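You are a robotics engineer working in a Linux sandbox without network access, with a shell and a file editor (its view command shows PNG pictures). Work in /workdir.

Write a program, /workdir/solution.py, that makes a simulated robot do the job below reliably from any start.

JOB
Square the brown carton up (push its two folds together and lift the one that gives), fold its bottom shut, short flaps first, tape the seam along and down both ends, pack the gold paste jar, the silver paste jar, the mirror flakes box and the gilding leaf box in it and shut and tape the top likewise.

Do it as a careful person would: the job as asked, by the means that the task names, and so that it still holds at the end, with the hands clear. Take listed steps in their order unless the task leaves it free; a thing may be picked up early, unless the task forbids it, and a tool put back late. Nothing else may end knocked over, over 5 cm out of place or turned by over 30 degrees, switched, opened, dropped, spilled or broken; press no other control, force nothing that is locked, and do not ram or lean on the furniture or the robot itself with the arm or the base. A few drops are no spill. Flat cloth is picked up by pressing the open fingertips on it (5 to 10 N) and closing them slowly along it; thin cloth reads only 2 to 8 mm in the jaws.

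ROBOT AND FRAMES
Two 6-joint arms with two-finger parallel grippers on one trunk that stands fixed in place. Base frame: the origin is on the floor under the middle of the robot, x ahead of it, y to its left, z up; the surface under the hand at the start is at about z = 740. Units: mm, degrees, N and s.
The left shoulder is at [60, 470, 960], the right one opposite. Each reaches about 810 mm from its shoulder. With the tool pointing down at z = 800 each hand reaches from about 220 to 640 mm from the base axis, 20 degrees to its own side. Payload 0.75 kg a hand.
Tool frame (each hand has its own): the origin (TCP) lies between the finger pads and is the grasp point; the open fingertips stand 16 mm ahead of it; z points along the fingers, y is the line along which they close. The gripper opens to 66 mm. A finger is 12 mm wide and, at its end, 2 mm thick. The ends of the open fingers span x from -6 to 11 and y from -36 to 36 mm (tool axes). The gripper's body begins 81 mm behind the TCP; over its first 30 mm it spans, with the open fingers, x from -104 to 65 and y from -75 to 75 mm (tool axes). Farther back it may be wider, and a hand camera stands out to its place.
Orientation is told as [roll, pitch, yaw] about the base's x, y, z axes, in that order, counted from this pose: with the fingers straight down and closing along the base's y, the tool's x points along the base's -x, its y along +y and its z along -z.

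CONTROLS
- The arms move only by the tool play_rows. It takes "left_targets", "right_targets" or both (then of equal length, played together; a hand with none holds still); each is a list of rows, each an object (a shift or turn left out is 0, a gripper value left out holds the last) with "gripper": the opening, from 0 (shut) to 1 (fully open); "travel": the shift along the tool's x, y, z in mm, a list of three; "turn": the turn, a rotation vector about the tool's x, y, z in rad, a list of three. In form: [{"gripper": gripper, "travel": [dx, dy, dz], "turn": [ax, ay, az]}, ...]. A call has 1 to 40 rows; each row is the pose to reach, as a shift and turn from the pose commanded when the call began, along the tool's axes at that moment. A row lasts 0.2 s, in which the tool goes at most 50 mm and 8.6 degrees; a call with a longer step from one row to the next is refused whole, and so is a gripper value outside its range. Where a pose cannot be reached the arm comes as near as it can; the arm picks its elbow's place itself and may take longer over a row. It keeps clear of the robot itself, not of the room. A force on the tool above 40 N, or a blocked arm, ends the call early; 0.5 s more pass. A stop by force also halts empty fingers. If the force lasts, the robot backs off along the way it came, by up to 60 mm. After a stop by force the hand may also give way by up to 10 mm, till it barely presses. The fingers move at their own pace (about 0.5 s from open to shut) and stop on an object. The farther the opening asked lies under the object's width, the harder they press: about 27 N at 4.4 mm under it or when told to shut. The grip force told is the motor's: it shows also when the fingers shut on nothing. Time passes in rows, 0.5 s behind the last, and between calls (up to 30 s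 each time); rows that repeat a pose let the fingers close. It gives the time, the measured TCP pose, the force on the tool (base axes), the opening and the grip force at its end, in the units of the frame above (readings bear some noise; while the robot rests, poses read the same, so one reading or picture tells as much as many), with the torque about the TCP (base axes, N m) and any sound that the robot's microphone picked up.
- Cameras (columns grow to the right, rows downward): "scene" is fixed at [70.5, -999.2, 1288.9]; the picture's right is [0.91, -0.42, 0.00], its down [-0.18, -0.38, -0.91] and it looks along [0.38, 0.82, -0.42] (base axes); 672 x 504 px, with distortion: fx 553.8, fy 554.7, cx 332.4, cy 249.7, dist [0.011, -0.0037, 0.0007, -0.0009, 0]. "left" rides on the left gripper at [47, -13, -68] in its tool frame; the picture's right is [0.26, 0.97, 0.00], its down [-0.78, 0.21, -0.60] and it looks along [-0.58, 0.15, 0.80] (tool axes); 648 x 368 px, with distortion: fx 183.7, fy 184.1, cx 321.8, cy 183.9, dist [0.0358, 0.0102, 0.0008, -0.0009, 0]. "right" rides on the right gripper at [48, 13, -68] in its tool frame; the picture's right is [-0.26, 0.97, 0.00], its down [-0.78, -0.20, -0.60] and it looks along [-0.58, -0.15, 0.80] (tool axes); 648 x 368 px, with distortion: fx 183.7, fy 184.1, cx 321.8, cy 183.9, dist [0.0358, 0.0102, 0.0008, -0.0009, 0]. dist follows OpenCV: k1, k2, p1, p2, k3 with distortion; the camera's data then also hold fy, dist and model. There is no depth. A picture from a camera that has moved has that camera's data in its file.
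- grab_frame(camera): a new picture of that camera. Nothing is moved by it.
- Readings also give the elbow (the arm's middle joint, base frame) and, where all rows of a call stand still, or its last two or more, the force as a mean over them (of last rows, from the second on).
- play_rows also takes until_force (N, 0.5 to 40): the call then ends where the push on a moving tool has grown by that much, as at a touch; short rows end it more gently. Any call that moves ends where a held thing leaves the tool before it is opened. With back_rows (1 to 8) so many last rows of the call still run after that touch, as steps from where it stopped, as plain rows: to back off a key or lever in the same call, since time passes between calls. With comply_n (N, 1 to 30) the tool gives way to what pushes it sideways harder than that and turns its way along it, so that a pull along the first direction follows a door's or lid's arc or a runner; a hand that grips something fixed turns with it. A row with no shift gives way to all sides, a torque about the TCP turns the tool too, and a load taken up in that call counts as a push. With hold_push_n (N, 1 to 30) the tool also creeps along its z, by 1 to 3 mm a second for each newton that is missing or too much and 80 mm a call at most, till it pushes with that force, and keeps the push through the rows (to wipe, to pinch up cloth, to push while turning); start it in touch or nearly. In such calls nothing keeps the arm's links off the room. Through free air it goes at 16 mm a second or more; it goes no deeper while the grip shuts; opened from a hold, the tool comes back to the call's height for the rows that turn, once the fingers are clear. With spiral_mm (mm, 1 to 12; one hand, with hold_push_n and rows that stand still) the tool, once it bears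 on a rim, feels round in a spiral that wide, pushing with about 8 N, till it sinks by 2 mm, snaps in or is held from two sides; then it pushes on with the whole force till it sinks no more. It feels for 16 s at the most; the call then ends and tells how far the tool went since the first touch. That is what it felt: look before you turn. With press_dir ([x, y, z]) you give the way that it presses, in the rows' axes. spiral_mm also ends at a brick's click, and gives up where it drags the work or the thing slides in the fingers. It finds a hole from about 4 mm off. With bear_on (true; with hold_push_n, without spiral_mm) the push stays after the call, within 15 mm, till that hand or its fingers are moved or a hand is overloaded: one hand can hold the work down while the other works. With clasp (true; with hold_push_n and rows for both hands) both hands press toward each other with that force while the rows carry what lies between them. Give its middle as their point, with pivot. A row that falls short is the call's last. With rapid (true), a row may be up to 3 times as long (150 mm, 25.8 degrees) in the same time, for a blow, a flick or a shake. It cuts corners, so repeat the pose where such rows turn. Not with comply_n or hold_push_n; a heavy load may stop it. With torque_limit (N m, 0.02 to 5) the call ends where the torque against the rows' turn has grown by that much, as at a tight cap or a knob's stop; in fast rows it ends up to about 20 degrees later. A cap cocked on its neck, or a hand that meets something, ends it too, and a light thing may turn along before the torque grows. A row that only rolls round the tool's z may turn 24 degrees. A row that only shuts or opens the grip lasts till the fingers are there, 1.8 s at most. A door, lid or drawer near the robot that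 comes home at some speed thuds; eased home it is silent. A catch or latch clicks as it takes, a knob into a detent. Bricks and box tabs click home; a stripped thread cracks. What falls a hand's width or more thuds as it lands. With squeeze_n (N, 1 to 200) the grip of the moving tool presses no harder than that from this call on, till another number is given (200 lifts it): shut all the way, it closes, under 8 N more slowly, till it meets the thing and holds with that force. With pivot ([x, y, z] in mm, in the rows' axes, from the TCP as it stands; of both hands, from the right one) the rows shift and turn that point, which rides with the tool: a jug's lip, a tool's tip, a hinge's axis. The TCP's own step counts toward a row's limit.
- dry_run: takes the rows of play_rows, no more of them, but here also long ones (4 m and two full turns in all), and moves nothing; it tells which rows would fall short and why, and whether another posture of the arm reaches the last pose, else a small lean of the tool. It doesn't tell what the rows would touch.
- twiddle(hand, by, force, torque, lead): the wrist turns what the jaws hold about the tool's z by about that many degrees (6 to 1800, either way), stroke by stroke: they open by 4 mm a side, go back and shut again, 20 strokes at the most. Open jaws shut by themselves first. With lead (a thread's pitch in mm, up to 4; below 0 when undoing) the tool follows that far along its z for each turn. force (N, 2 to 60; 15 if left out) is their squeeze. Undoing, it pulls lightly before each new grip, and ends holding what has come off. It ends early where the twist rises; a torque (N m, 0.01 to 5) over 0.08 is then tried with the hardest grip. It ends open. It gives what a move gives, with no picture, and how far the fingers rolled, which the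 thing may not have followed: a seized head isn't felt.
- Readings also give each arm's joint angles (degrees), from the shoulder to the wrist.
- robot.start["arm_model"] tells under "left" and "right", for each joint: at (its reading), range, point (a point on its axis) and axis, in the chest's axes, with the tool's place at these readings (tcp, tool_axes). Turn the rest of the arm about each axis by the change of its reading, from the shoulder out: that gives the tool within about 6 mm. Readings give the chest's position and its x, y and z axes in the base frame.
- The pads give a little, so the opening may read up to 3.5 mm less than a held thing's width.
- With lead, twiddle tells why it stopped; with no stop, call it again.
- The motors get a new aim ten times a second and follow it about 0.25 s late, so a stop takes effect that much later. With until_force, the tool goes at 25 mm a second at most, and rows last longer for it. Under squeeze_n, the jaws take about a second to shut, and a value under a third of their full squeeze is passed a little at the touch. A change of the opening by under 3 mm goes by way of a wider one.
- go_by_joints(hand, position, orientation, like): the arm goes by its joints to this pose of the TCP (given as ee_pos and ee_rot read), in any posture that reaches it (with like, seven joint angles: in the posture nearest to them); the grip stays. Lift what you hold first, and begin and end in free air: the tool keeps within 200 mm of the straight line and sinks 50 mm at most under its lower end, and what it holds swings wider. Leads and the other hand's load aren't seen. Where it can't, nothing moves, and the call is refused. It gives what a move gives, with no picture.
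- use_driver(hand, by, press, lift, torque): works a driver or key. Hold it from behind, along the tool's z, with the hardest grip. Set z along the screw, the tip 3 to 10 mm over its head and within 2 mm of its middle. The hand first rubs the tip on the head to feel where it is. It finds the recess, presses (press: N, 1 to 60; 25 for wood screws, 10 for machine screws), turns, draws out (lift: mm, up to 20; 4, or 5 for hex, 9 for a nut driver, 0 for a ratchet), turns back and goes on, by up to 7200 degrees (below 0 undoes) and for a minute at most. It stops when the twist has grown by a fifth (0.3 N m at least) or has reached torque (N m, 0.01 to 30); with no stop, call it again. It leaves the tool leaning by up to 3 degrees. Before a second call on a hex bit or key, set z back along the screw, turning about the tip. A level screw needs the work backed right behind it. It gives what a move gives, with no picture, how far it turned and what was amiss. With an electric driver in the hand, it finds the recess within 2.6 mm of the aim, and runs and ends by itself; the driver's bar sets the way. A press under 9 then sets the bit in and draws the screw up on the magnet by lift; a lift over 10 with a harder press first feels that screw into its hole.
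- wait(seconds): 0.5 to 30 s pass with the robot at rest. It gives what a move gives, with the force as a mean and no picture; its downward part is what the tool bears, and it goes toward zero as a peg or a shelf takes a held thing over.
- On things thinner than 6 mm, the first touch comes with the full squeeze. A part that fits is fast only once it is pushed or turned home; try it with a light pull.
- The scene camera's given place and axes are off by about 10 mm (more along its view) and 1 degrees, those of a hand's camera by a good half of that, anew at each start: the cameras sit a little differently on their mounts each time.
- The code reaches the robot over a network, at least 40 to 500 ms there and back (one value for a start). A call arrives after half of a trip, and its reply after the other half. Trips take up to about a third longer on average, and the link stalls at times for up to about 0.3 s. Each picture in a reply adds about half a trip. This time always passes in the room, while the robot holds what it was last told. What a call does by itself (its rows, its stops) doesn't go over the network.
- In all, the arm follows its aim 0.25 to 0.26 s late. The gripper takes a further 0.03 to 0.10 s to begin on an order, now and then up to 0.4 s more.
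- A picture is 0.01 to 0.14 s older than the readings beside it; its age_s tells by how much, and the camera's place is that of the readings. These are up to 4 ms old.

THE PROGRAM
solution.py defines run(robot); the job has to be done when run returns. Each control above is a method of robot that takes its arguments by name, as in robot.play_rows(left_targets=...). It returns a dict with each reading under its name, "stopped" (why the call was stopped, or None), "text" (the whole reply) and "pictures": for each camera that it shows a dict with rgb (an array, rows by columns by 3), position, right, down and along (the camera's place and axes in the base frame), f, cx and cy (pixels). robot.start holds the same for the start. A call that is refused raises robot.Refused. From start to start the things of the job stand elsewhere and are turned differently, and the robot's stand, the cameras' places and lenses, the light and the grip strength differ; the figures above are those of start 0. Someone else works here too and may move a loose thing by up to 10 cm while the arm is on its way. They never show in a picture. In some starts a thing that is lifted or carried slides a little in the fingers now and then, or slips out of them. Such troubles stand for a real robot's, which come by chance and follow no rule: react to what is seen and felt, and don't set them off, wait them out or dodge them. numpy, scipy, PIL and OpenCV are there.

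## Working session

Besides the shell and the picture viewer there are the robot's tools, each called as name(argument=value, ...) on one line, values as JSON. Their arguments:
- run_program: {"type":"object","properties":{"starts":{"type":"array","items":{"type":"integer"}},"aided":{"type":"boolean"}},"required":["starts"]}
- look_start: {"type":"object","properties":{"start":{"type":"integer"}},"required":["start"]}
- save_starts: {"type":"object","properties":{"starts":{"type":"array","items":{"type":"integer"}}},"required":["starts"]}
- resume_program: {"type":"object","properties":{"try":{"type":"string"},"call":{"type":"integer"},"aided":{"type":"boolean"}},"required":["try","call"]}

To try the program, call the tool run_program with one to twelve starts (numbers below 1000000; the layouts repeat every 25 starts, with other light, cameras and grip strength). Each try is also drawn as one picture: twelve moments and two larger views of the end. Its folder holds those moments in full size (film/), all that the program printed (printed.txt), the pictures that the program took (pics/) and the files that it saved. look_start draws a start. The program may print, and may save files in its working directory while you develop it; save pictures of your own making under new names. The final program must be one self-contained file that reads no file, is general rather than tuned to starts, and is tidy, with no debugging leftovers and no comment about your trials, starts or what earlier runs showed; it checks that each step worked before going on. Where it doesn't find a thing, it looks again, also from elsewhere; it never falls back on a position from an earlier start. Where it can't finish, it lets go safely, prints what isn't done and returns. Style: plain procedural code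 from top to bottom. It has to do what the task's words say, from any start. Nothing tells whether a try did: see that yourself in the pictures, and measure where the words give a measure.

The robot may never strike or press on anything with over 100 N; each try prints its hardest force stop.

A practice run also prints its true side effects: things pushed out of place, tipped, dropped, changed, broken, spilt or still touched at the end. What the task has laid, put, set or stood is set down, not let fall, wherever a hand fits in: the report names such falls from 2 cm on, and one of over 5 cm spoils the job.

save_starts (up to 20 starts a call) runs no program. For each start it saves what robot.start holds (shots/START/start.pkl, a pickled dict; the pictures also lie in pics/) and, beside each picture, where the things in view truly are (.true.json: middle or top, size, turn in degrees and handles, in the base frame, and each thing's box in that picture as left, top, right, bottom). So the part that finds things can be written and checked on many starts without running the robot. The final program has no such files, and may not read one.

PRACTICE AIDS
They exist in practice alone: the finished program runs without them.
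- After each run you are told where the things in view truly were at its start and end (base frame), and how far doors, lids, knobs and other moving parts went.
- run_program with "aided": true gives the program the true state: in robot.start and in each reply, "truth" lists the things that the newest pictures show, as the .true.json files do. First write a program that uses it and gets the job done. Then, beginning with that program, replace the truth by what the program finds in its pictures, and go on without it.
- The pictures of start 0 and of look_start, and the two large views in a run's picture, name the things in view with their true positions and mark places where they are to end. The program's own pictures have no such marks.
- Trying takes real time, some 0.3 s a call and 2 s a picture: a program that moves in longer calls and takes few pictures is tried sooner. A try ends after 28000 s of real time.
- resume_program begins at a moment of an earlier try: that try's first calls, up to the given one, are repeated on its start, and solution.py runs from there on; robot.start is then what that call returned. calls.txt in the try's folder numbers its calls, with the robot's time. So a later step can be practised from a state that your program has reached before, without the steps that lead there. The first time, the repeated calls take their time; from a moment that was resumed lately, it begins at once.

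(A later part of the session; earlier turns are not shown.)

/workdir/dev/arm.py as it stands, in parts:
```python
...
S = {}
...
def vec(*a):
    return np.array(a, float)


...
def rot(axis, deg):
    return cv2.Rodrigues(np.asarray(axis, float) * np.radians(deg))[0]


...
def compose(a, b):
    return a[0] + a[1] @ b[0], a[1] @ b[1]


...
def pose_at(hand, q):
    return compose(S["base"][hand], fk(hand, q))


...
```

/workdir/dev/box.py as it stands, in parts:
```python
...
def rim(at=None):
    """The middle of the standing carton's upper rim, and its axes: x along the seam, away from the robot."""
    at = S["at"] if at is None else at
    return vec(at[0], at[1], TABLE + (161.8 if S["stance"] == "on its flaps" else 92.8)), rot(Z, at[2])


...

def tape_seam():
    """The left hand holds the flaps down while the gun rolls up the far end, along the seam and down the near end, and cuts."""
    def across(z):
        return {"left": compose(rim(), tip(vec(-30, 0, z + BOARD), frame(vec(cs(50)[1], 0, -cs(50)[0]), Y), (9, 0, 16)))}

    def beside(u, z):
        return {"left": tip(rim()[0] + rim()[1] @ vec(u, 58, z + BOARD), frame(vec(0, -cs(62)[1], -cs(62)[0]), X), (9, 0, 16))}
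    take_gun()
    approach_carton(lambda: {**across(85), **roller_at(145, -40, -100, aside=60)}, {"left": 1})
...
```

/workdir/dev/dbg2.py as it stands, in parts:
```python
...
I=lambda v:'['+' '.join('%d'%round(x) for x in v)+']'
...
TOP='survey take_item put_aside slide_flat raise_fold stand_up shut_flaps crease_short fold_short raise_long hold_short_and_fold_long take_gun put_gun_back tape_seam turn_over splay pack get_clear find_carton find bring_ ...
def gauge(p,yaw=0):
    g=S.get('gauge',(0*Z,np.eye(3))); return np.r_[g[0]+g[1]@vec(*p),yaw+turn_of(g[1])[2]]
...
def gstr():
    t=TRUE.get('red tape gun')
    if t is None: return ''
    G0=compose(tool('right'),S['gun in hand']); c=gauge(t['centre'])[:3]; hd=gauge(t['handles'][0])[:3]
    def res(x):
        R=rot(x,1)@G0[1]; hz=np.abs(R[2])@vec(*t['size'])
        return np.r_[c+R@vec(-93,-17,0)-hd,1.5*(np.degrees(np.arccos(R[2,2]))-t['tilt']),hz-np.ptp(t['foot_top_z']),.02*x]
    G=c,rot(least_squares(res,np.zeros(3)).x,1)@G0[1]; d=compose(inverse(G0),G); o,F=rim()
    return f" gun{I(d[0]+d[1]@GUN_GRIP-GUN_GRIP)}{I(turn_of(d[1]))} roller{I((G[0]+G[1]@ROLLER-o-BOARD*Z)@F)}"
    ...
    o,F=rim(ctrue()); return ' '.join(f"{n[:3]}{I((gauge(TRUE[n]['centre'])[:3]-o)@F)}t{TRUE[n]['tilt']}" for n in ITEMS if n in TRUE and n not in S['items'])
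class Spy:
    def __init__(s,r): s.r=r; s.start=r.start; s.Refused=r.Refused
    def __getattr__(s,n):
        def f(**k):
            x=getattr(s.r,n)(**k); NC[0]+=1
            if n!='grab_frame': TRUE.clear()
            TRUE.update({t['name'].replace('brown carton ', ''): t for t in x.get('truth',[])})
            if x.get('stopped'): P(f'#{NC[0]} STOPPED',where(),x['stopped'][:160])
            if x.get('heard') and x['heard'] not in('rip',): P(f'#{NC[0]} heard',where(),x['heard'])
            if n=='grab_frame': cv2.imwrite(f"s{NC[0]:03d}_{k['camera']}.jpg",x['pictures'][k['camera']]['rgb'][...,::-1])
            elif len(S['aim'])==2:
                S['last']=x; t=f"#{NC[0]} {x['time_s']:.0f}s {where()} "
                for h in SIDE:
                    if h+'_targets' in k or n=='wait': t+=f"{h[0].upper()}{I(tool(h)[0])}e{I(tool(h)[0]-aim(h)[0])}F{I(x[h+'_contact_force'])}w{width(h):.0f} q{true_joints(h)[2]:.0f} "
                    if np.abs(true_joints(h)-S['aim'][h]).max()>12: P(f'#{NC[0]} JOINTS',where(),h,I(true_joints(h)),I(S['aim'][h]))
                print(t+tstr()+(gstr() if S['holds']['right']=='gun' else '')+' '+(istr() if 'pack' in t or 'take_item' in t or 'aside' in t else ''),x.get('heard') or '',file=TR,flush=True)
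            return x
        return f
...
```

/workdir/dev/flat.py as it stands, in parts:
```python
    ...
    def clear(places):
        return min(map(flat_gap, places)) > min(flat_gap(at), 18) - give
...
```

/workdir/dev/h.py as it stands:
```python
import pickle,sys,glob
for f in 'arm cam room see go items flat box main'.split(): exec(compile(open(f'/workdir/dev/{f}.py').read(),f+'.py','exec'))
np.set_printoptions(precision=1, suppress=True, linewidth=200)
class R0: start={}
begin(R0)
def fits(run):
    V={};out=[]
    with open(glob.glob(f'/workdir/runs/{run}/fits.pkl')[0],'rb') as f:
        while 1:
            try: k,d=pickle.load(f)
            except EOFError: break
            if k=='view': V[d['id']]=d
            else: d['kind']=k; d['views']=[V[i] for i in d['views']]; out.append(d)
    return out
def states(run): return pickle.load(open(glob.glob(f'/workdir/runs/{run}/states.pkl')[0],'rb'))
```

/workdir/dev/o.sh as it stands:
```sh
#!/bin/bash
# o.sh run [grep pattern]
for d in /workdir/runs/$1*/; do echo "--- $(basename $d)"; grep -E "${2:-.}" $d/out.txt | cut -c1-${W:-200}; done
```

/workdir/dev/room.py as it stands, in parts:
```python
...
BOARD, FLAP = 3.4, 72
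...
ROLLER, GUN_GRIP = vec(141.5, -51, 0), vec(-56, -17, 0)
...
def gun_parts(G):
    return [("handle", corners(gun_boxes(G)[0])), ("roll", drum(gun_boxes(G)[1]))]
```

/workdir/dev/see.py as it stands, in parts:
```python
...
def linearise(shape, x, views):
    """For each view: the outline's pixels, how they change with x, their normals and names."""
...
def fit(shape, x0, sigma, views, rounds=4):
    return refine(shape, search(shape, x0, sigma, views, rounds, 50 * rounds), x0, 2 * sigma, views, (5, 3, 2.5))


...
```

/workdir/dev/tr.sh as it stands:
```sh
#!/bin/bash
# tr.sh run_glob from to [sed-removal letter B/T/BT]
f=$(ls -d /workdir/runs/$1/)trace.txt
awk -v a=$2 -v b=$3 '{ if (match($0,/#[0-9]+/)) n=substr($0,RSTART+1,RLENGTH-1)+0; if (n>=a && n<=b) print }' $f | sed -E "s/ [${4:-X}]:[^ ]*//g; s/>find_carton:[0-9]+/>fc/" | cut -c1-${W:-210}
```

```bash
cd /workdir; W=230 dev/tr.sh 047_start51 586 600 B | sed -E 's/tape_seam/ts/'; W=230 dev/tr.sh 047_start51 100 112 BT;  W=230 dev/tr.sh 045_start51 70 76 BT; W=200 dev/o.sh 047 'TROUBLE|moved\[-?[0-9][0-9]|moved\[-?[0-9]+ -?[0-9][0-9]'
```

```text
#586 986s ts:1526 R[509 -32 999]e[1 1 0]F[-10 -6 -5]w22 q66 C[383 -33 -9 92 47 0] T:,90,90,90 gun[-2 2 -43][-1 -4 -1] roller[128 31 -49]  
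#587 986s ts:1526 R[508 -34 995]e[1 -1 -4]F[12 8 -3]w22 q67 C[383 -33 -9 92 47 0] T:,90,90,90 gun[-2 3 -43][-2 -4 -1] roller[127 25 -52]  
#588 987s ts:1526 R[508 -33 996]e[0 0 -2]F[3 3 -5]w22 q67 C[383 -33 -9 92 47 0] T:,90,90,90 gun[-3 3 -43][0 -4 0] roller[129 30 -51]  
#589 988s ts:1526 R[506 -34 997]e[-1 -1 -2]F[8 6 -5]w22 q67 C[383 -33 -9 92 47 0] T:,90,90,90 gun[-2 3 -43][-3 -4 -1] roller[125 25 -50]  
#590 991s ts:1528 R[470 -25 1000]e[-4 4 1]F[13 7 -3]w22 q75 C[383 -33 -9 92 47 0] T:,90,90,90 gun[-1 4 -42][4 -6 7] roller[119 26 -46]  
#591 994s ts:1529 R[468 -23 1027]e[-6 6 2]F[4 1 -9]w22 q71 C[383 -33 -9 92 47 0] T:,90,90,90 gun[0 4 -42][3 -10 7] roller[117 15 -18]  
#592 996s ts:1528 R[462 -23 1001]e[-6 5 3]F[8 3 -3]w22 q77 C[383 -33 -9 92 47 0] T:,90,90,90 gun[0 4 -41][4 -12 8] roller[119 8 -41]  
>> #593 STOPPED ts:1529 stopped in row 8 (right hand): the held thing left the tool; the commanded pose is now the measured one
#593 999s ts:1529 R[456 -18 1031]e[-12 10 5]F[1 2 2]w0 q74 C[382 -33 -9 92 47 0] T:,90,90,90 gun[223 125 -189][1 -16 -11] roller[198 157 -202]  
#594 1000s ts:1529 C[382 -33 -9 92 47 0] T:,90,90,90 gun[224 126 -190][1 -14 -11] roller[199 167 -206]  
#595 1000s ts:1529 C[382 -33 -9 92 47 0] T:,90,90,90 gun[226 125 -192][1 -16 -11] roller[199 162 -204]  
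>> TROUBLE Trouble('stopped in row 8 (right hand): the held thing left the tool; the commanded pose is now the measured one') [('ts', 1529), ('move', 264), ('play', 245)]
#596 1002s get_clear:1657 L[317 -21 915]e[1 0 -1]F[2 -9 -3]w66 q85 C[382 -33 -9 92 47 0] T:,90,90,90 gun[227 125 -191][1 -16 -11] roller[199 162 -204]  
#597 1004s get_clear:1657 R[447 -43 1104]e[0 1 9]F[1 1 -4]w0 q70 C[382 -33 -9 92 47 0] T:,90,90,90 gun[302 113 -201][1 -7 -11] roller[200 187 -208]  
>> #598 JOINTS get_clear:1660>put_gun_back:1490 right [-11 -17 108 31 61 81] [-25 11 147 104 28 36]
#598 1013s get_clear:1660>put_gun_back:1490 R[432 -440 1114]e[46 76 304]F[8 -1 2]w0 q108 C[382 -33 -9 92 47 0] T:,90,90,90 gun[714 139 -133][-23 -46 173] roller[168 71 -67]  
#599 1021s get_clear:1660>put_gun_back:1490 R[386 -515 811]e[1 1 1]F[1 0 3]w0 q147 C[382 -33 -9 92 47 0] T:,90,90,90 gun[505 548 10][9 -4 -133] roller[168 71 -67]  
#600 1022s get_clear:1660>put_gun_back:1491 R[385 -515 791]e[0 1 1]F[-2 1 4]w0 q147 C[382 -33 -9 92 47 0] T:,90,90,90 gun[501 549 35][9 -4 -133] roller[168 71 -67]  
#100 151s slide_flat:1233>put_aside:1097>take_item:1036 L[275 91 839]e[1 -1 0]F[-2 3 2]w65 q106 R[311 -368 1031]e[1 2 1]F[6 2 2]w59 q113 C[344 -125 -40 2 6 0]  
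>>   #101 mir slide_flat:1233>put_aside:1097>take_item:1037>find:927 [274 84 69] moved[3 1 0] sh0.81 err[1 0 0]
#102 152s slide_flat:1233>put_aside:1097>take_item:1045 L[275 88 807]e[-1 0 1]F[2 -3 3]w65 q107 C[344 -125 -40 2 6 0]  
#103 154s slide_flat:1233>put_aside:1097>take_item:1047 L[273 86 774]e[-1 2 -1]F[-2 4 3]w65 q107 C[344 -125 -40 2 6 0]  
#104 155s slide_flat:1233>put_aside:1097>take_item:1048 L[274 85 774]e[-1 0 -1]F[-3 4 3]w45 q107 C[344 -125 -40 2 6 0]  
#105 157s slide_flat:1233>put_aside:1097>take_item:1053 L[277 94 842]e[-1 1 -2]F[-1 1 -5]w46 q106 C[344 -125 -40 2 6 0] mir[-192 122 -11]t0 
>> #106 STOPPED slide_flat:1233>put_aside:1098 stopped in row 2 (left hand): the held thing left the tool; the commanded pose is now the measured one
#106 158s slide_flat:1233>put_aside:1098 L[276 130 848]e[3 -29 4]F[-4 5 0]w0 q114 C[344 -125 -40 2 6 0] mir[-191 124 -76]t0 
#107 159s slide_flat:1233>put_aside:1098 C[344 -125 -40 2 6 0] mir[-191 124 -76]t0 
#108 160s slide_flat:1233>put_aside:1098 C[344 -125 -40 2 6 0] mir[-191 124 -76]t0 
>> TROUBLE Trouble('stopped in row 2 (left hand): the held thing left the tool; the commanded pose is now the measured one') [('square_up', 1293), ('slide_flat', 1233), ('make_room', 1120), ('put_aside', 1098), ('travel', 862), ('
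#109 162s get_clear:1657 L[279 139 916]e[0 0 -1]F[-1 0 -4]w0 q110 C[344 -125 -40 2 6 0]  
#110 164s get_clear:1657 R[311 -370 1099]e[1 0 -1]F[-5 -2 -4]w59 q100 C[344 -125 -40 2 6 0]  
#111 166s find_carton:967 L[327 -7 984]e[0 0 1]F[-4 8 -1]w66 q85 R[275 -296 982]e[0 0 -1]F[5 3 2]w66 q140 C[344 -125 -40 2 6 0]  
>>   #70 mir slide_flat:1210>put_aside:1074>take_item:1014>find:904 [307 -330 -22] moved[0 0 0] sh0.79 err[-1 0 0]
#71 112s slide_flat:1210>put_aside:1074>take_item:1022 R[301 -329 806]e[-1 -2 0]F[-1 0 4]w66 C[332 -137 -30 2 6 0]  
#72 113s slide_flat:1210>put_aside:1074>take_item:1024 R[305 -330 774]e[-1 0 0]F[0 1 3]w66 C[332 -137 -30 2 6 0]  
#73 115s slide_flat:1210>put_aside:1074>take_item:1025 R[307 -330 774]e[1 -1 0]F[2 0 8]w45 C[332 -137 -30 2 6 0]  
>> #74 STOPPED slide_flat:1210>put_aside:1074>take_item:1030 stopped in row 4 (right hand): the held thing left the tool; the commanded pose is now the measured one
#74 117s slide_flat:1210>put_aside:1074>take_item:1030 R[299 -325 843]e[1 1 0]F[1 0 0]w0 C[332 -137 -30 2 6 0] mir[70 -179 -76]t0 
#75 118s slide_flat:1210>put_aside:1074>take_item:1030 C[332 -137 -30 2 6 0] mir[70 -179 -76]t0 
#76 119s slide_flat:1210>put_aside:1074>take_item:1030 C[332 -137 -30 2 6 0] mir[70 -179 -76]t0 
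>> TROUBLE Trouble('stopped in row 4 (right hand): the held thing left the tool; the commanded pose is now the measured one') [('square_up', 1270), ('slide_flat', 1210), ('make_room', 1097), ('put_aside', 1074), ('take_item', 1030
>> END C[332 -137 -30 2 6 0]  real 169 calls 76 sim 118.6
--- 047_start50
TROUBLE Trouble("I didn't get hold of the gilding leaf box") [('square_up', 1293), ('slide_flat', 1233), ('make_room', 1120), ('put_aside', 1097), ('take_item', 1050)]
  #41 gil slide_flat:1233>put_aside:1097>take_item:1037>find:927 [387 135 37] moved[-16 16 8] sh0.05 err[-81 -49 9]
TROUBLE Trouble("the tape wasn't cut") [('tape_seam', 1554)]
  #238 gun [451 -471 -10] moved[8 -11 -6] sh0.65 err[ 0.9 -1.7  0.9]
TROUBLE Trouble("the left hand can't reach [396. -25. 802.]") [('pack', 1637), ('move', 264), ('solve', 256)]
TROUBLE KeyError('silver paste jar') [('pack', 1620), ('take_item', 1034), ('plan', 1610)]
--- 047_start51
TROUBLE Trouble("I didn't get hold of the silver paste jar") [('square_up', 1293), ('slide_flat', 1233), ('make_room', 1120), ('put_aside', 1097), ('take_item', 1050)]
  #75 sil slide_flat:1233>put_aside:1097>take_item:1037>find:927 [496 177 -18] moved[20 28 -16] sh0.88 err[1 2 0]
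TROUBLE Trouble('stopped in row 2 (left hand): the held thing left the tool; the commanded pose is now the measured one') [('square_up', 1293), ('slide_flat', 1233), ('make_room', 1120), ('put_aside',
  #515 gun [440 -476 21] moved[10 -1 -3] sh0.64 err[1.6 0.3 1.5]
TROUBLE Trouble("the tape wasn't cut") [('tape_seam', 1554)]
TROUBLE Trouble('stopped in row 8 (right hand): the held thing left the tool; the commanded pose is now the measured one') [('tape_seam', 1529), ('move', 264), ('play', 245)]
  #612 gun [663 138 -111] moved[-22 -42 -3] sh0.62 err[ 4.6 10.4  0.8]
TROUBLE Trouble("I can't reach the tape gun") [('tape_seam', 1519), ('take_gun', 1467), ('gun_grasp', 1459)]
--- 047_start55
TROUBLE Trouble("the tape wasn't cut") [('tape_seam', 1554)]
TROUBLE Trouble("the tape wasn't cut") [('tape_seam', 1554)]
TROUBLE Trouble('stopped in row 4 (right hand): the force on the tool passed its limit at 40 N (the readings are from after the stop); the commanded pose is now the measured one') [('tape_seam', 1528)
--- 047_start57
TROUBLE Trouble("I didn't get hold of the silver paste jar") [('pack', 1620), ('take_item', 1050)]
  #279 sil pack:1620>take_item:1037>find:927 [483 124 7] moved[34 -14 1] sh0.22 err[-22 15 0]
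TROUBLE Trouble("I can't get at the silver paste jar") [('pack', 1620), ('take_item', 1034), ('plan', 1615)]
TROUBLE Trouble("I can't get at the silver paste jar") [('pack', 1620), ('take_item', 1034), ('plan', 1615)]
```

```bash
cd /workdir; W=230 dev/tr.sh 047_start51 572 585 BT | sed -E 's/tape_seam/ts/' | grep -v '>>'; for s in 50 51 55 57; do echo $s; grep -oE '^#[0-9]+ .*gun\[[^]]*\]' runs/047_start$s/trace.txt | sed -E 's/^(#[0-9]+) .*gun(\[[^]]*\])/\1\2/' | awk 'NR%9==1' | tr '\n' ' '; echo; done; sed -n 575,580p runs/047_start51/calls.txt | cut -c1-300
```

```text
#572 953s ts:1519>take_gun:1474 R[385 -517 767]e[0 -1 2]F[-3 2 4]w52 q146 C[383 -33 -9 92 47 0]  
#573 954s ts:1519>take_gun:1475 R[386 -517 765]e[0 -1 0]F[-4 1 5]w52 q146 C[383 -33 -9 92 47 0]  
#574 955s ts:1519>take_gun:1476 R[386 -516 756]e[1 0 0]F[-3 3 4]w52 q146 C[383 -33 -9 92 47 0]  
#575 956s ts:1519>take_gun:1478 R[387 -516 755]e[2 0 0]F[-4 1 4]w22 q146 C[383 -33 -9 92 47 0]  
#576 958s ts:1519>take_gun:1485 R[385 -516 806]e[0 0 1]F[2 -3 -6]w27 q147 C[383 -33 -9 92 47 0] gun[-3 -1 -37][-6 -4 1] roller[269 -406 -64]  
#577 967s ts:1520 L[346 -26 939]e[0 0 0]F[-2 9 1]w66 q79 R[386 -452 1140]e[-130 -357 129]F[-5 2 -8]w21 q108 C[383 -33 -9 92 47 0] gun[-12 -3 -42][-6 32 2] roller[192 -301 170]  
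#578 976s ts:1520 L[346 -27 939]e[0 -1 1]F[0 3 0]w66 q79 R[476 -126 1093]e[-39 -31 83]F[-9 -4 -8]w22 q77 C[383 -33 -9 92 47 0] gun[-2 3 -43][-1 -3 0] roller[111 -64 46]  
#579 978s ts:1520 L[346 -27 939]e[0 -1 0]F[-1 4 0]w66 q79 R[516 -95 1010]e[0 1 0]F[-6 -4 -4]w22 q75 C[383 -33 -9 92 47 0] gun[-3 3 -43][0 -3 0] roller[145 -26 -37]  
#583 982s ts:1523 L[343 -23 851]e[-3 2 -4]F[0 -3 4]w66 q84 C[383 -33 -9 92 47 0] gun[-3 2 -42][-1 -3 -1] roller[145 -26 -37]  
#584 983s ts:1524 L[344 -24 851]e[-2 1 -2]F[0 -1 13]w66 q84 C[383 -33 -9 92 47 0] gun[-3 2 -43][-2 -4 -1] roller[145 -29 -37]  
#585 985s ts:1525 R[506 -32 996]e[-1 1 -2]F[-9 -8 -5]w22 q67 C[383 -33 -9 92 47 0] gun[-3 2 -43][-2 -4 -1] roller[125 30 -51]  
50
#181[-1 2 -1] #193[3 2 -3] #202[4 4 -3] #211[3 5 -1] #220[1 -3 5] #229[5 1 6] #256[0 4 -4] #265[2 3 -4] #274[3 4 -3] #283[4 -1 1] #292[4 1 2] 
51
#260[-3 1 -1] #272[2 4 0] #281[2 5 0] #290[4 3 0] #299[6 -1 0] #528[-3 3 1] #537[-1 4 0] #546[1 3 0] #555[-3 3 1] #577[-12 -3 -42] #589[-2 3 -43] #598[714 139 -133] 
55
#154[-4 1 -3] #166[0 2 1] #175[0 1 0] #184[2 1 -1] #193[1 -1 0] #202[-3 1 -1] #233[-2 2 0] #242[-1 1 0] #251[2 1 0] #260[2 -1 0] #269[-1 0 0] #299[-2 1 0] #311[-1 1 0] 
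57
#145[-3 3 0] #157[-3 0 -1] #166[-1 -1 -2] #175[1 -1 -2] #184[3 -1 -1] 
575 956.2 s play_rows
576 958.5 s play_rows
577 967.3 s play_rows
578 975.9 s play_rows
579 977.7 s play_rows
580 977.8 s grab_frame
```

```bash
cd /workdir/dev; cat > g1.py <<'E'
exec(open('/workdir/dev/h.py').read())
src=open('dbg2.py').read(); I=lambda v:'['+' '.join('%d'%round(x) for x in v)+']'; TRUE={}
exec(src[src.index('def gauge'):src.index('class Spy')])
def held(x): return compose(S['gun in hand'],(GUN_GRIP+x[:3]-rot(x[3:],1)@GUN_GRIP,rot(x[3:],1)))
ims=[]
for r in '047_start50 047_start51 047_start55 047_start57 045_start55 045_start57'.split():
    for d in fits(r):
        if d['kind']=='carton' and d['S']['holds']['right']=='gun' and len(d['views'])==3:
            S.update(d['S']); TRUE.clear(); TRUE.update(d['T'])
            v=[v for v in d['views'] if v['name']=='right']; T=pose_at('right',v[0]['q']+S['offset']['right']); tool=lambda h:T
            S['held']['right']=np.zeros((0,4))
            print(r,d['n'],gstr()); o,F=rim()
            for vs in v,d['views']:
                shape=lambda x:gun_parts(compose(T,held(x)))
                x,sh=fit(shape,np.zeros(6),vec(6,2,8,2,3,3),vs,7); G=compose(T,held(x))
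                print('      ',I(x[:3]),I(x[3:]),I((G[0]+G[1]@ROLLER-o-BOARD*Z)@F),round(sh,2))
            im=v[0]['rgb'][...,::-1].copy()
            for p in linearise(shape,x,v)[0][0]: cv2.circle(im,tuple(int(a) for a in p),2,(0,255,0),-1)
            ims.append(im[:,130:454])
ims+= [ims[0]*0]*12
cv2.imwrite('/workdir/v/m.png',np.vstack([np.hstack(ims[i:i+5]) for i in (0,5)]))
E
python3 g1.py
```

```text
047_start50 185  gun[3 3 -3][-3 1 1] roller[145 -51 -44]
       [1 0 -5] [0 0 2] [148 -53 -43] 0.5
       [1 1 -3] [4 1 2] [148 -48 -42] 0.71
047_start50 250  gun[0 3 -4][-2 0 -2] roller[143 -67 -45]
       [-3 3 -5] [-1 -2 -1] [143 -70 -43] 0.53
       [-2 1 -7] [2 -3 1] [148 -72 -44] 0.77
047_start51 266  gun[2 3 0][-2 1 -1] roller[145 -56 -43]
       [1 1 -5] [1 -2 0] [145 -60 -43] 0.53
       [2 1 3] [2 0 0] [147 -61 -43] 0.82
047_start51 526  gun[-3 3 0][1 -1 -1] roller[145 -62 -37]
       [2 1 -4] [-1 0 0] [144 -54 -42] 0.75
       [-3 2 3] [4 -2 1] [149 -66 -37] 0.82
047_start51 582  gun[-3 3 -43][-1 -3 0] roller[145 -26 -37]
       [-4 2 8] [0 0 0] [145 -64 -36] 0.18
       [-3 1 -43] [-2 -4 0] [145 -28 -37] 0.93
047_start55 160  gun[0 1 0][0 -1 0] roller[145 -64 -41]
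       [5 1 -4] [-1 1 0] [147 -52 -46] 0.71
       [0 1 -3] [1 -2 1] [146 -65 -42] 0.64
047_start55 229  gun[-1 1 0][-3 -2 -1] roller[141 -67 -42]
       [3 1 -5] [0 -2 -1] [140 -63 -46] 0.67
       [0 2 -3] [0 -3 -1] [141 -66 -42] 0.62
047_start55 302  gun[-2 1 0][-2 -2 -2] roller[137 -67 -41]
       [3 2 -5] [0 -1 -1] [139 -59 -46] 0.67
       [-1 2 -5] [2 -2 -1] [139 -61 -42] 0.65
047_start57 151  gun[-1 -1 -2][-2 -1 0] roller[144 -61 -40]
       [-3 -3 -1] [2 2 2] [149 -49 -39] 0.43
       [-2 1 2] [2 0 0] [144 -60 -39] 0.58
045_start55 161  gun[-1 1 0][-3 -1 -2] roller[155 -73 -34]
       [5 2 -4] [0 0 -2] [157 -62 -40] 0.72
       [1 2 -5] [3 -1 -2] [156 -63 -35] 0.7
045_start57 158  gun[-1 -1 -2][0 -1 1] roller[155 -59 -29]
       [3 -1 -8] [-2 -1 2] [159 -56 -34] 0.64
       [-2 -2 2] [3 -1 0] [153 -60 -29] 0.63
```

View /workdir/v/m.png

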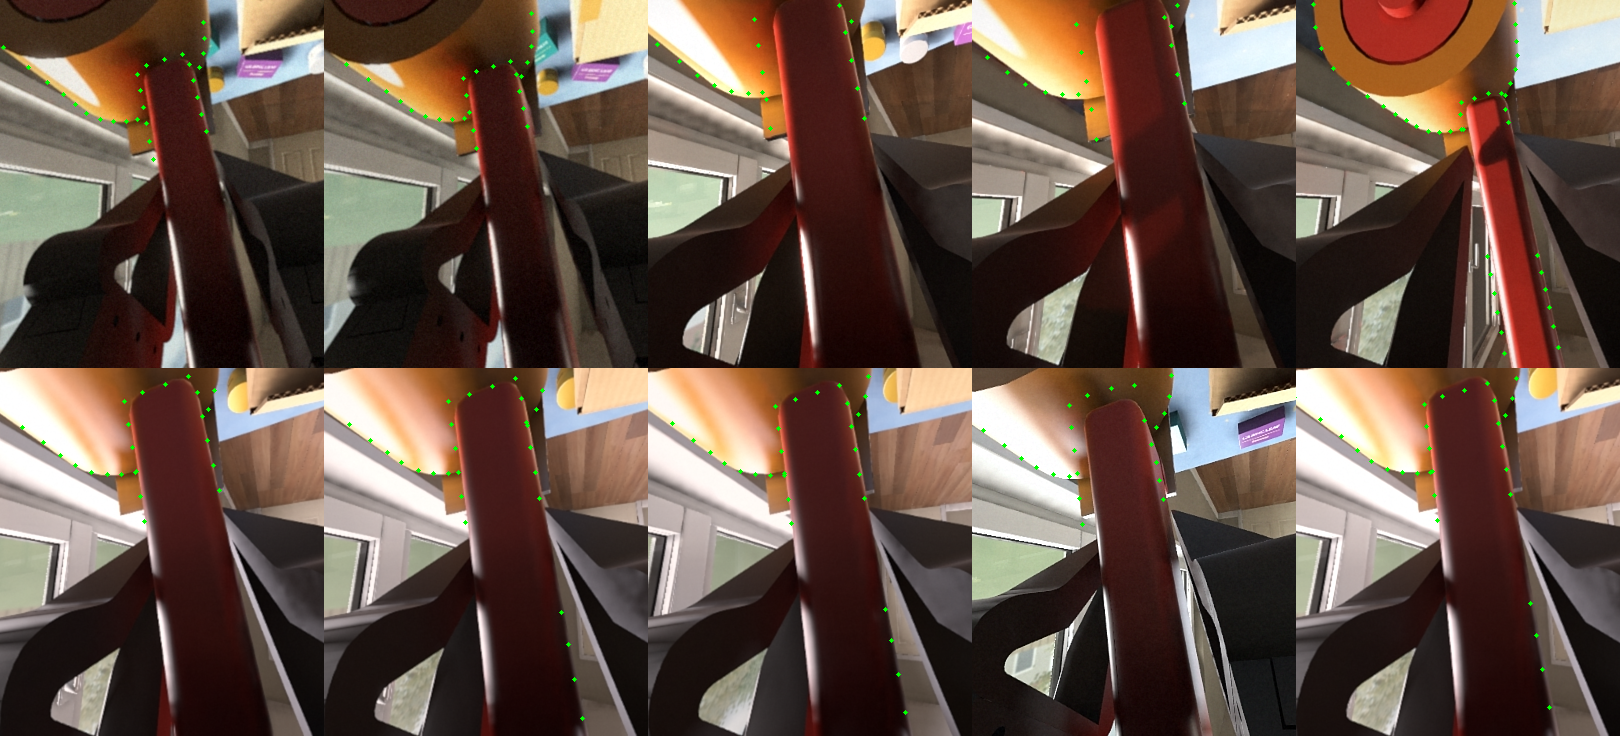

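```bash
cd /workdir; W=190 dev/tr.sh 047_start51 330 470 BT | grep -E '^#' | grep -v 'take_item' | sed -E 's/ C\[[^]]*\]//; s/ [0-9]+s pack//; s/ q[0-9]+//' | awk '{print}' | cut -c1-150 | grep -vE '>fc' | awk 'NR%1==0' | sed -E 's/F\[[^]]*\]//' | head -64
```

```text
#331 550s splay:1596 L[404 52 886]e[2 1 3]w66 R[353 -113 884]e[2 0 0]F[1 0 3]w66 q101  
#332 554s splay:1597 L[422 113 838]e[-1 -2 6]w66 R[333 -174 835]e[2 2 4]F[0 0 10]w66 q119  
#333 557s splay:1598 L[422 113 836]e[-1 -2 5]w66 R[333 -175 835]e[2 2 3]F[0 1 8]w66 q119  
#334 559s splay:1599 L[418 101 876]e[0 1 -1]w66 R[337 -161 875]e[1 0 -2]F[-2 -3 -4]w66 q113  
#335 560s splay:1600 L[418 101 966]e[0 1 -1]w66 R[336 -161 966]e[0 0 -1]F[0 1 -4]w66 q105  
#346:1626 L[370 -27 947]e[0 2 -1]w50 gol[-1 2 94]t1 
#347:1627 L[370 -28 949]e[0 1 0]w50 gol[-1 1 96]t0 
#348:1627 L[370 -29 949]e[0 0 0]w50 gol[-2 0 96]t0 
#349:1628 L[370 -29 950]e[0 0 2]w50 gol[-1 -1 97]t0 
#350:1628 L[359 -64 809]e[0 -1 1]w50 gol[-1 -38 -44]t0 
#351:1630 L[360 -65 809]e[0 -1 1]w50 gol[-1 -38 -44]t0 
#352:1630 L[342 -59 803]e[1 -1 -2]w50 gol[-19 -37 -50]t0 
#353:1631 L[341 -58 802]e[-1 0 -3]w50 gol[-20 -36 -51]t1 
#354:1631 L[341 -60 785]e[0 -2 2]w50 gol[-19 -38 -68]t0 
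#355:1631 L[342 -60 784]e[0 -2 1]w65 gol[-17 -37 -69]t6 
#356:1635 L[342 -59 811]e[0 -1 0]w65 gol[-17 -37 -69]t6 
#357:1636 L[377 -69 813]e[0 0 1]w0 gol[-17 -37 -69]t6 
#358:1637 L[378 -70 786]e[0 -1 3]w0 gol[-17 -37 -69]t6 
#359:1638 L[345 -60 785]e[2 -2 2]w0 gol[-47 -40 -68]t0 
#360:1639 L[345 -60 784]e[2 -2 1]w0 gol[-47 -40 -68]t0 
#361:1639 L[357 -62 784]e[0 0 1]w0 gol[-47 -40 -68]t0 
#362:1641 L[358 -63 786]e[1 -1 3]w0 gol[-47 -40 -68]t0 
#363:1641 L[358 -63 785]e[1 0 1]w40 gol[-56 -41 -68]t0 
#364:1641 L[357 -63 784]e[0 0 1]w53 gol[-66 -41 -68]t0 
#365:1641 L[358 -63 784]e[1 0 1]w66 gol[-69 -40 -68]t0 
#366:1641 L[359 -64 784]e[2 -1 1]w33 gol[-69 -40 -68]t0 
#367:1642 L[360 -64 813]e[0 0 0]w33 gol[-69 -40 -68]t0 
#368:1643 L[370 -30 948]e[0 -1 0]w33 gol[-69 -40 -68]t0 
#379:1626 L[370 -28 948]e[0 1 -1]w50 gol[-69 -40 -68]t0 sil[-2 1 95]t1 
#380:1628 L[371 -29 947]e[1 0 -1]w50 gol[-69 -41 -68]t0 sil[-1 0 95]t0 
#381:1628 L[374 -13 810]e[-1 0 2]w50 gol[-69 -40 -68]t0 sil[-1 23 -42]t18 
#382:1629 L[375 -13 807]e[0 0 -1]w50 gol[-69 -40 -68]t0 sil[-1 23 -45]t18 
#383:1630 L[375 -14 808]e[0 -1 0]w50 gol[-69 -40 -68]t0 sil[-1 22 -44]t18 
#384:1630 L[357 -8 802]e[0 -1 -3]w50 gol[-69 -40 -68]t0 sil[-20 22 -50]t19 
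#385:1631 L[357 -8 802]e[1 -1 -3]w50 gol[-69 -40 -68]t0 sil[-19 23 -50]t19 
#386:1631 L[359 -11 789]e[2 -3 6]w50 gol[-69 -40 -68]t0 sil[-17 21 -63]t18 
#387:1631 L[358 -9 783]e[1 -1 0]w65 gol[-69 -40 -68]t0 sil[-14 33 -69]t5 
#388:1635 L[357 -9 810]e[1 -1 -1]w65 gol[-69 -40 -68]t0 sil[-14 33 -69]t5 
#389:1636 L[392 -18 810]e[0 0 -1]w0 gol[-69 -41 -68]t0 sil[-14 33 -69]t5 
#390:1637 L[393 -20 813]e[1 -1 2]w0 gol[-69 -41 -68]t0 sil[-14 33 -69]t5 
#391:1637 L[393 -19 784]e[1 -1 1]w0 gol[-69 -41 -68]t0 sil[-14 33 -69]t5 
#392:1638 L[361 -9 783]e[3 -1 0]w0 gol[-69 -40 -68]t0 sil[-46 37 -68]t0 
#393:1639 L[360 -9 783]e[3 -1 0]w0 gol[-69 -40 -68]t0 sil[-47 37 -68]t0 
#394:1639 L[373 -12 782]e[1 0 -1]w0 gol[-69 -40 -68]t0 sil[-48 38 -68]t0 
#395:1641 L[373 -13 784]e[1 0 1]w0 gol[-69 -40 -68]t0 sil[-48 38 -68]t0 
#396:1641 L[374 -13 784]e[2 0 1]w40 gol[-69 -40 -68]t0 sil[-56 40 -68]t0 
#397:1641 L[374 -14 782]e[2 -1 -1]w53 gol[-69 -40 -68]t0 sil[-59 40 -68]t0 
#398:1641 L[374 -13 782]e[2 -1 -1]w66 gol[-69 -40 -68]t0 sil[-67 41 -68]t0 
#399:1641 L[374 -13 779]e[2 0 -4]w33 gol[-69 -40 -68]t0 sil[-67 41 -68]t0 
#400:1642 L[375 -13 812]e[1 0 -1]w33 gol[-69 -40 -68]t0 sil[-67 41 -68]t0 
#401:1643 L[371 -30 947]e[1 -1 -1]w33 gol[-69 -41 -68]t0 sil[-67 41 -68]t0 
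#413:1626 L[369 -30 945]e[0 -1 -2]w45 gol[-69 -40 -68]t0 sil[-67 41 -68]t0 mir[-2 -3 96]t0 
#414:1627 L[370 -32 943]e[0 -3 -3]w45 gol[-69 -40 -68]t0 sil[-67 41 -68]t0 mir[0 -5 95]t0 
#415:1627 L[370 -31 944]e[0 -2 -2]w45 gol[-69 -40 -68]t0 sil[-67 41 -68]t0 mir[0 -4 96]t0 
#416:1627 L[369 -29 944]e[0 0 -2]w45 gol[-69 -40 -68]t0 sil[-67 41 -68]t0 mir[-2 -2 96]t0 
#417:1627 L[369 -29 945]e[0 1 -1]w45 gol[-69 -40 -68]t0 sil[-67 41 -68]t0 mir[-2 -1 97]t0 
#418:1628 L[369 -29 944]e[0 0 -2]w45 gol[-69 -40 -68]t0 sil[-67 41 -68]t0 mir[-2 -2 96]t0 
#419:1628 L[365 -43 807]e[0 1 1]w45 gol[-69 -40 -68]t0 sil[-67 41 -68]t0 mir[-1 -16 -41]t4 
#420:1629 L[366 -44 808]e[1 0 2]w45 gol[-69 -40 -68]t0 sil[-67 41 -68]t0 mir[0 -16 -41]t4 
#421:1629 L[366 -46 808]e[1 -1 2]w45 gol[-69 -40 -68]t0 sil[-67 41 -68]t0 mir[0 -18 -40]t4 
#422:1629 L[364 -46 806]e[-1 -1 0]w45 gol[-69 -40 -68]t0 sil[-67 41 -68]t0 mir[-1 -18 -42]t4 
#423:1630 L[382 -50 802]e[-1 0 -1]w45 gol[-69 -41 -68]t0 sil[-67 41 -68]t0 mir[16 -17 -46]t4 
#424:1631 L[382 -50 803]e[-1 1 0]w45 gol[-69 -41 -68]t0 sil[-67 41 -68]t0 mir[16 -17 -45]t4 
#425:1631 L[383 -50 782]e[0 0 1]w45 gol[-69 -41 -68]t0 sil[-67 41 -68]t0 mir[17 -17 -66]t4 
```

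```bash
cd /workdir/dev; cat mock2.py
```

```text
"""kinematic dry run of the whole job with ideal vision: mock2.py [starts]"""
import os; os.environ['OMP_NUM_THREADS']=os.environ['OPENBLAS_NUM_THREADS']='1'
import sys,pickle,time,traceback,copy,glob
from multiprocessing import Pool
for f in 'arm cam room see go items flat box'.split(): exec(compile(open(f'/workdir/dev/{f}.py').read(),f'/workdir/dev/{f}.py','exec'))
np.set_printoptions(precision=0,suppress=True,linewidth=200)
W={int(k.split('start')[1])%25:w for f in sorted(glob.glob('/workdir/v/w*.pkl')) for k,w in pickle.load(open(f,'rb')).items()}
for f in sorted(glob.glob('/workdir/runs/*/states.pkl')):
    if int(f.split('/')[3][:3])>43:
        for k,st in pickle.load(open(f,'rb')).values():
            if k==1: W[int(f.split('start')[1].split('/')[0])%25]={**{k:st[k] for k in('room','clutter','gun','items','offset','base','mount')},'flat':st['at'][:3]}
OUT=[]; where=lambda:'>'.join(f'{f.name}' for f in traceback.extract_stack() if f.filename[-7:] in('flat.py','tems.py','/box.py') or f.name in('travel','look_at'))[-40:]+':%d'%[f.lineno for f in traceback.extract_stack() if f.filename[-7:] in('flat.py','tems.py','/box.py')][-1]
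class M:
    def __init__(s,n): s.start=pickle.load(open(f'/workdir/shots/{n}/start.pkl','rb')); s.r=dict(s.start,stopped=None,heard='rip snap'); s.n=0; s.pics=0
    def done(s):
        for h in S['aim']:
            q=S['aim'][h]-S['offset'][h]; p,R=fk(h,q); s.r[h+'_joint angles']=list(np.insert(q,2,0))
            s.r[h+'_ee_pos']=list(p); s.r[h+'_ee_rot']=list(Rot.from_matrix(R@DOWN).as_euler('xyz',degrees=True))
        return dict(s.r)
    def play_rows(s,**k):
        w=where(); s.n+=1
        for h in SIDE:
            q=np.delete(s.r[h+'_joint angles'],2); jump=0
            for row in k.get(h+'_targets',[]):
                q1=ik(h,compose(S['sent'][h],(np.array(row['travel']),rot(np.degrees(row['turn']),1))),q)
                if q1 is None: OUT.append(f'unreach {h} {w}'); break
                if row is not k[h+'_targets'][0]: jump=max(jump,np.abs(q1-q).max())
                q=q1
                if row['gripper'] or not S['holds'][h]: s.r[h+'_gripper_width']=max(66*row['gripper'],48 if 'take_item' in w else 21 if 'take_gun' in w else 3 if 'stand_up' in w else 0)
            if jump>24: OUT.append(f'jump{jump:.0f} {h} {w}')
        s.r['time_s']+=.8+.2*max(len(k.get(h+'_targets',[])) for h in SIDE); return s.done()
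    def go_by_joints(s,**k): return s.done()
    def wait(s,seconds): s.r['time_s']+=seconds; return s.done()
def look(*n): S['robot'].pics+=len(n); return [0]
def fit_carton(x,v,wide=1): return x,1
def find(what,at,*a): return at
play0=play
def play(paths,*a,**k):
    w=where(); full={h:paths.get(h,[S['aim'][h]]) for h in SIDE}; g=arm_gap(full,30)
    if g<5: OUT.append(f'arms{g:.0f} {w}')
    for h,p in paths.items():
        op=66*S['grip'][h]; c=clearance(h,p,[STAND],op)
        if c<8: OUT.append(f'stand{c:.0f} {h} {w}')
        c=clearance(h,p,things(),op) if 'travel' in w else clearance(h,p,things('carton'),op,12) if 'item' not in w and 'aside' not in w else 99
        if c<4: OUT.append(f'near{c:.0f} {h} {w}')
        q=np.array(p); e=min((q-Q_MIN).min(),(Q_MAX-q).min())
        if q[:,2].min()<(44 if S['load'][h][0] else 28): OUT.append(f'elbow{q[:,2].min():.0f} {h} {w}')
        if e<2: OUT.append(f'limit{e:.0f} {h} {w}')
    if os.environ.get('V') and os.environ['V'] in w: OUT.append(f'\n{w} '+str({h[0]:(len(p),p[-1]) for h,p in paths.items()}).replace('array',''))
    play0(paths,*a,**k)
for nm in('put_aside','slide_flat','raise_fold'):
    def mk(nm,f):
        def g(*a):
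            b=copy.deepcopy(S['items']); f(*a); OUT.append(f"[{a[0][:3]} {S['home'][0][0]} {b[a[0]][:2]}>{S['items'][a[0]][:2]}]" if nm=='put_aside' else f"[{nm[:5]} {S['at'][:3]}]")
        return g
    globals()[nm]=mk(nm,globals()[nm])
def job(n):
    OUT.clear(); t=time.time(); m=M(n); begin(m); S.update(copy.deepcopy(W[n])); set_carton('lying',np.r_[W[n]['flat'],2.2])
    for h,p in SURVEY.items(): resync(h); S['aim'][h]=joints_for(h,(vec(*p[-1][:3]),slant(np.eye(3),*p[-1][3:]))); S['sent'][h]=command(h,S['aim'][h],0*Z)
    S['last']=m.done()
    try:
        for name,f in STEPS[1:]: f()
    except Trouble as e: OUT.append(f'TROUBLE {name}: {e} '+str([(f.name,f.lineno) for f in traceback.extract_tb(e.__traceback__)][1:5]))
    except Exception: OUT.append(traceback.format_exc()[-600:])
    return f"L{n} cpu{time.time()-t:.0f} sim{m.r['time_s']:.0f} calls{m.n} pics{m.pics}",list(dict.fromkeys(OUT))
if __name__=='__main__':
    seen=set(); import re; key=lambda x:x if x[0] in '[T' else re.sub(r'^([a-z]+)-?\d+',r'\1',x)
    for h,o in Pool(2).imap(job,[int(a) for a in sys.argv[1:]] or sorted(W)):
        print(h,'; '.join(x for x in o if key(x) not in seen).replace('.',''),flush=True); seen|=set(map(key,o))
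```

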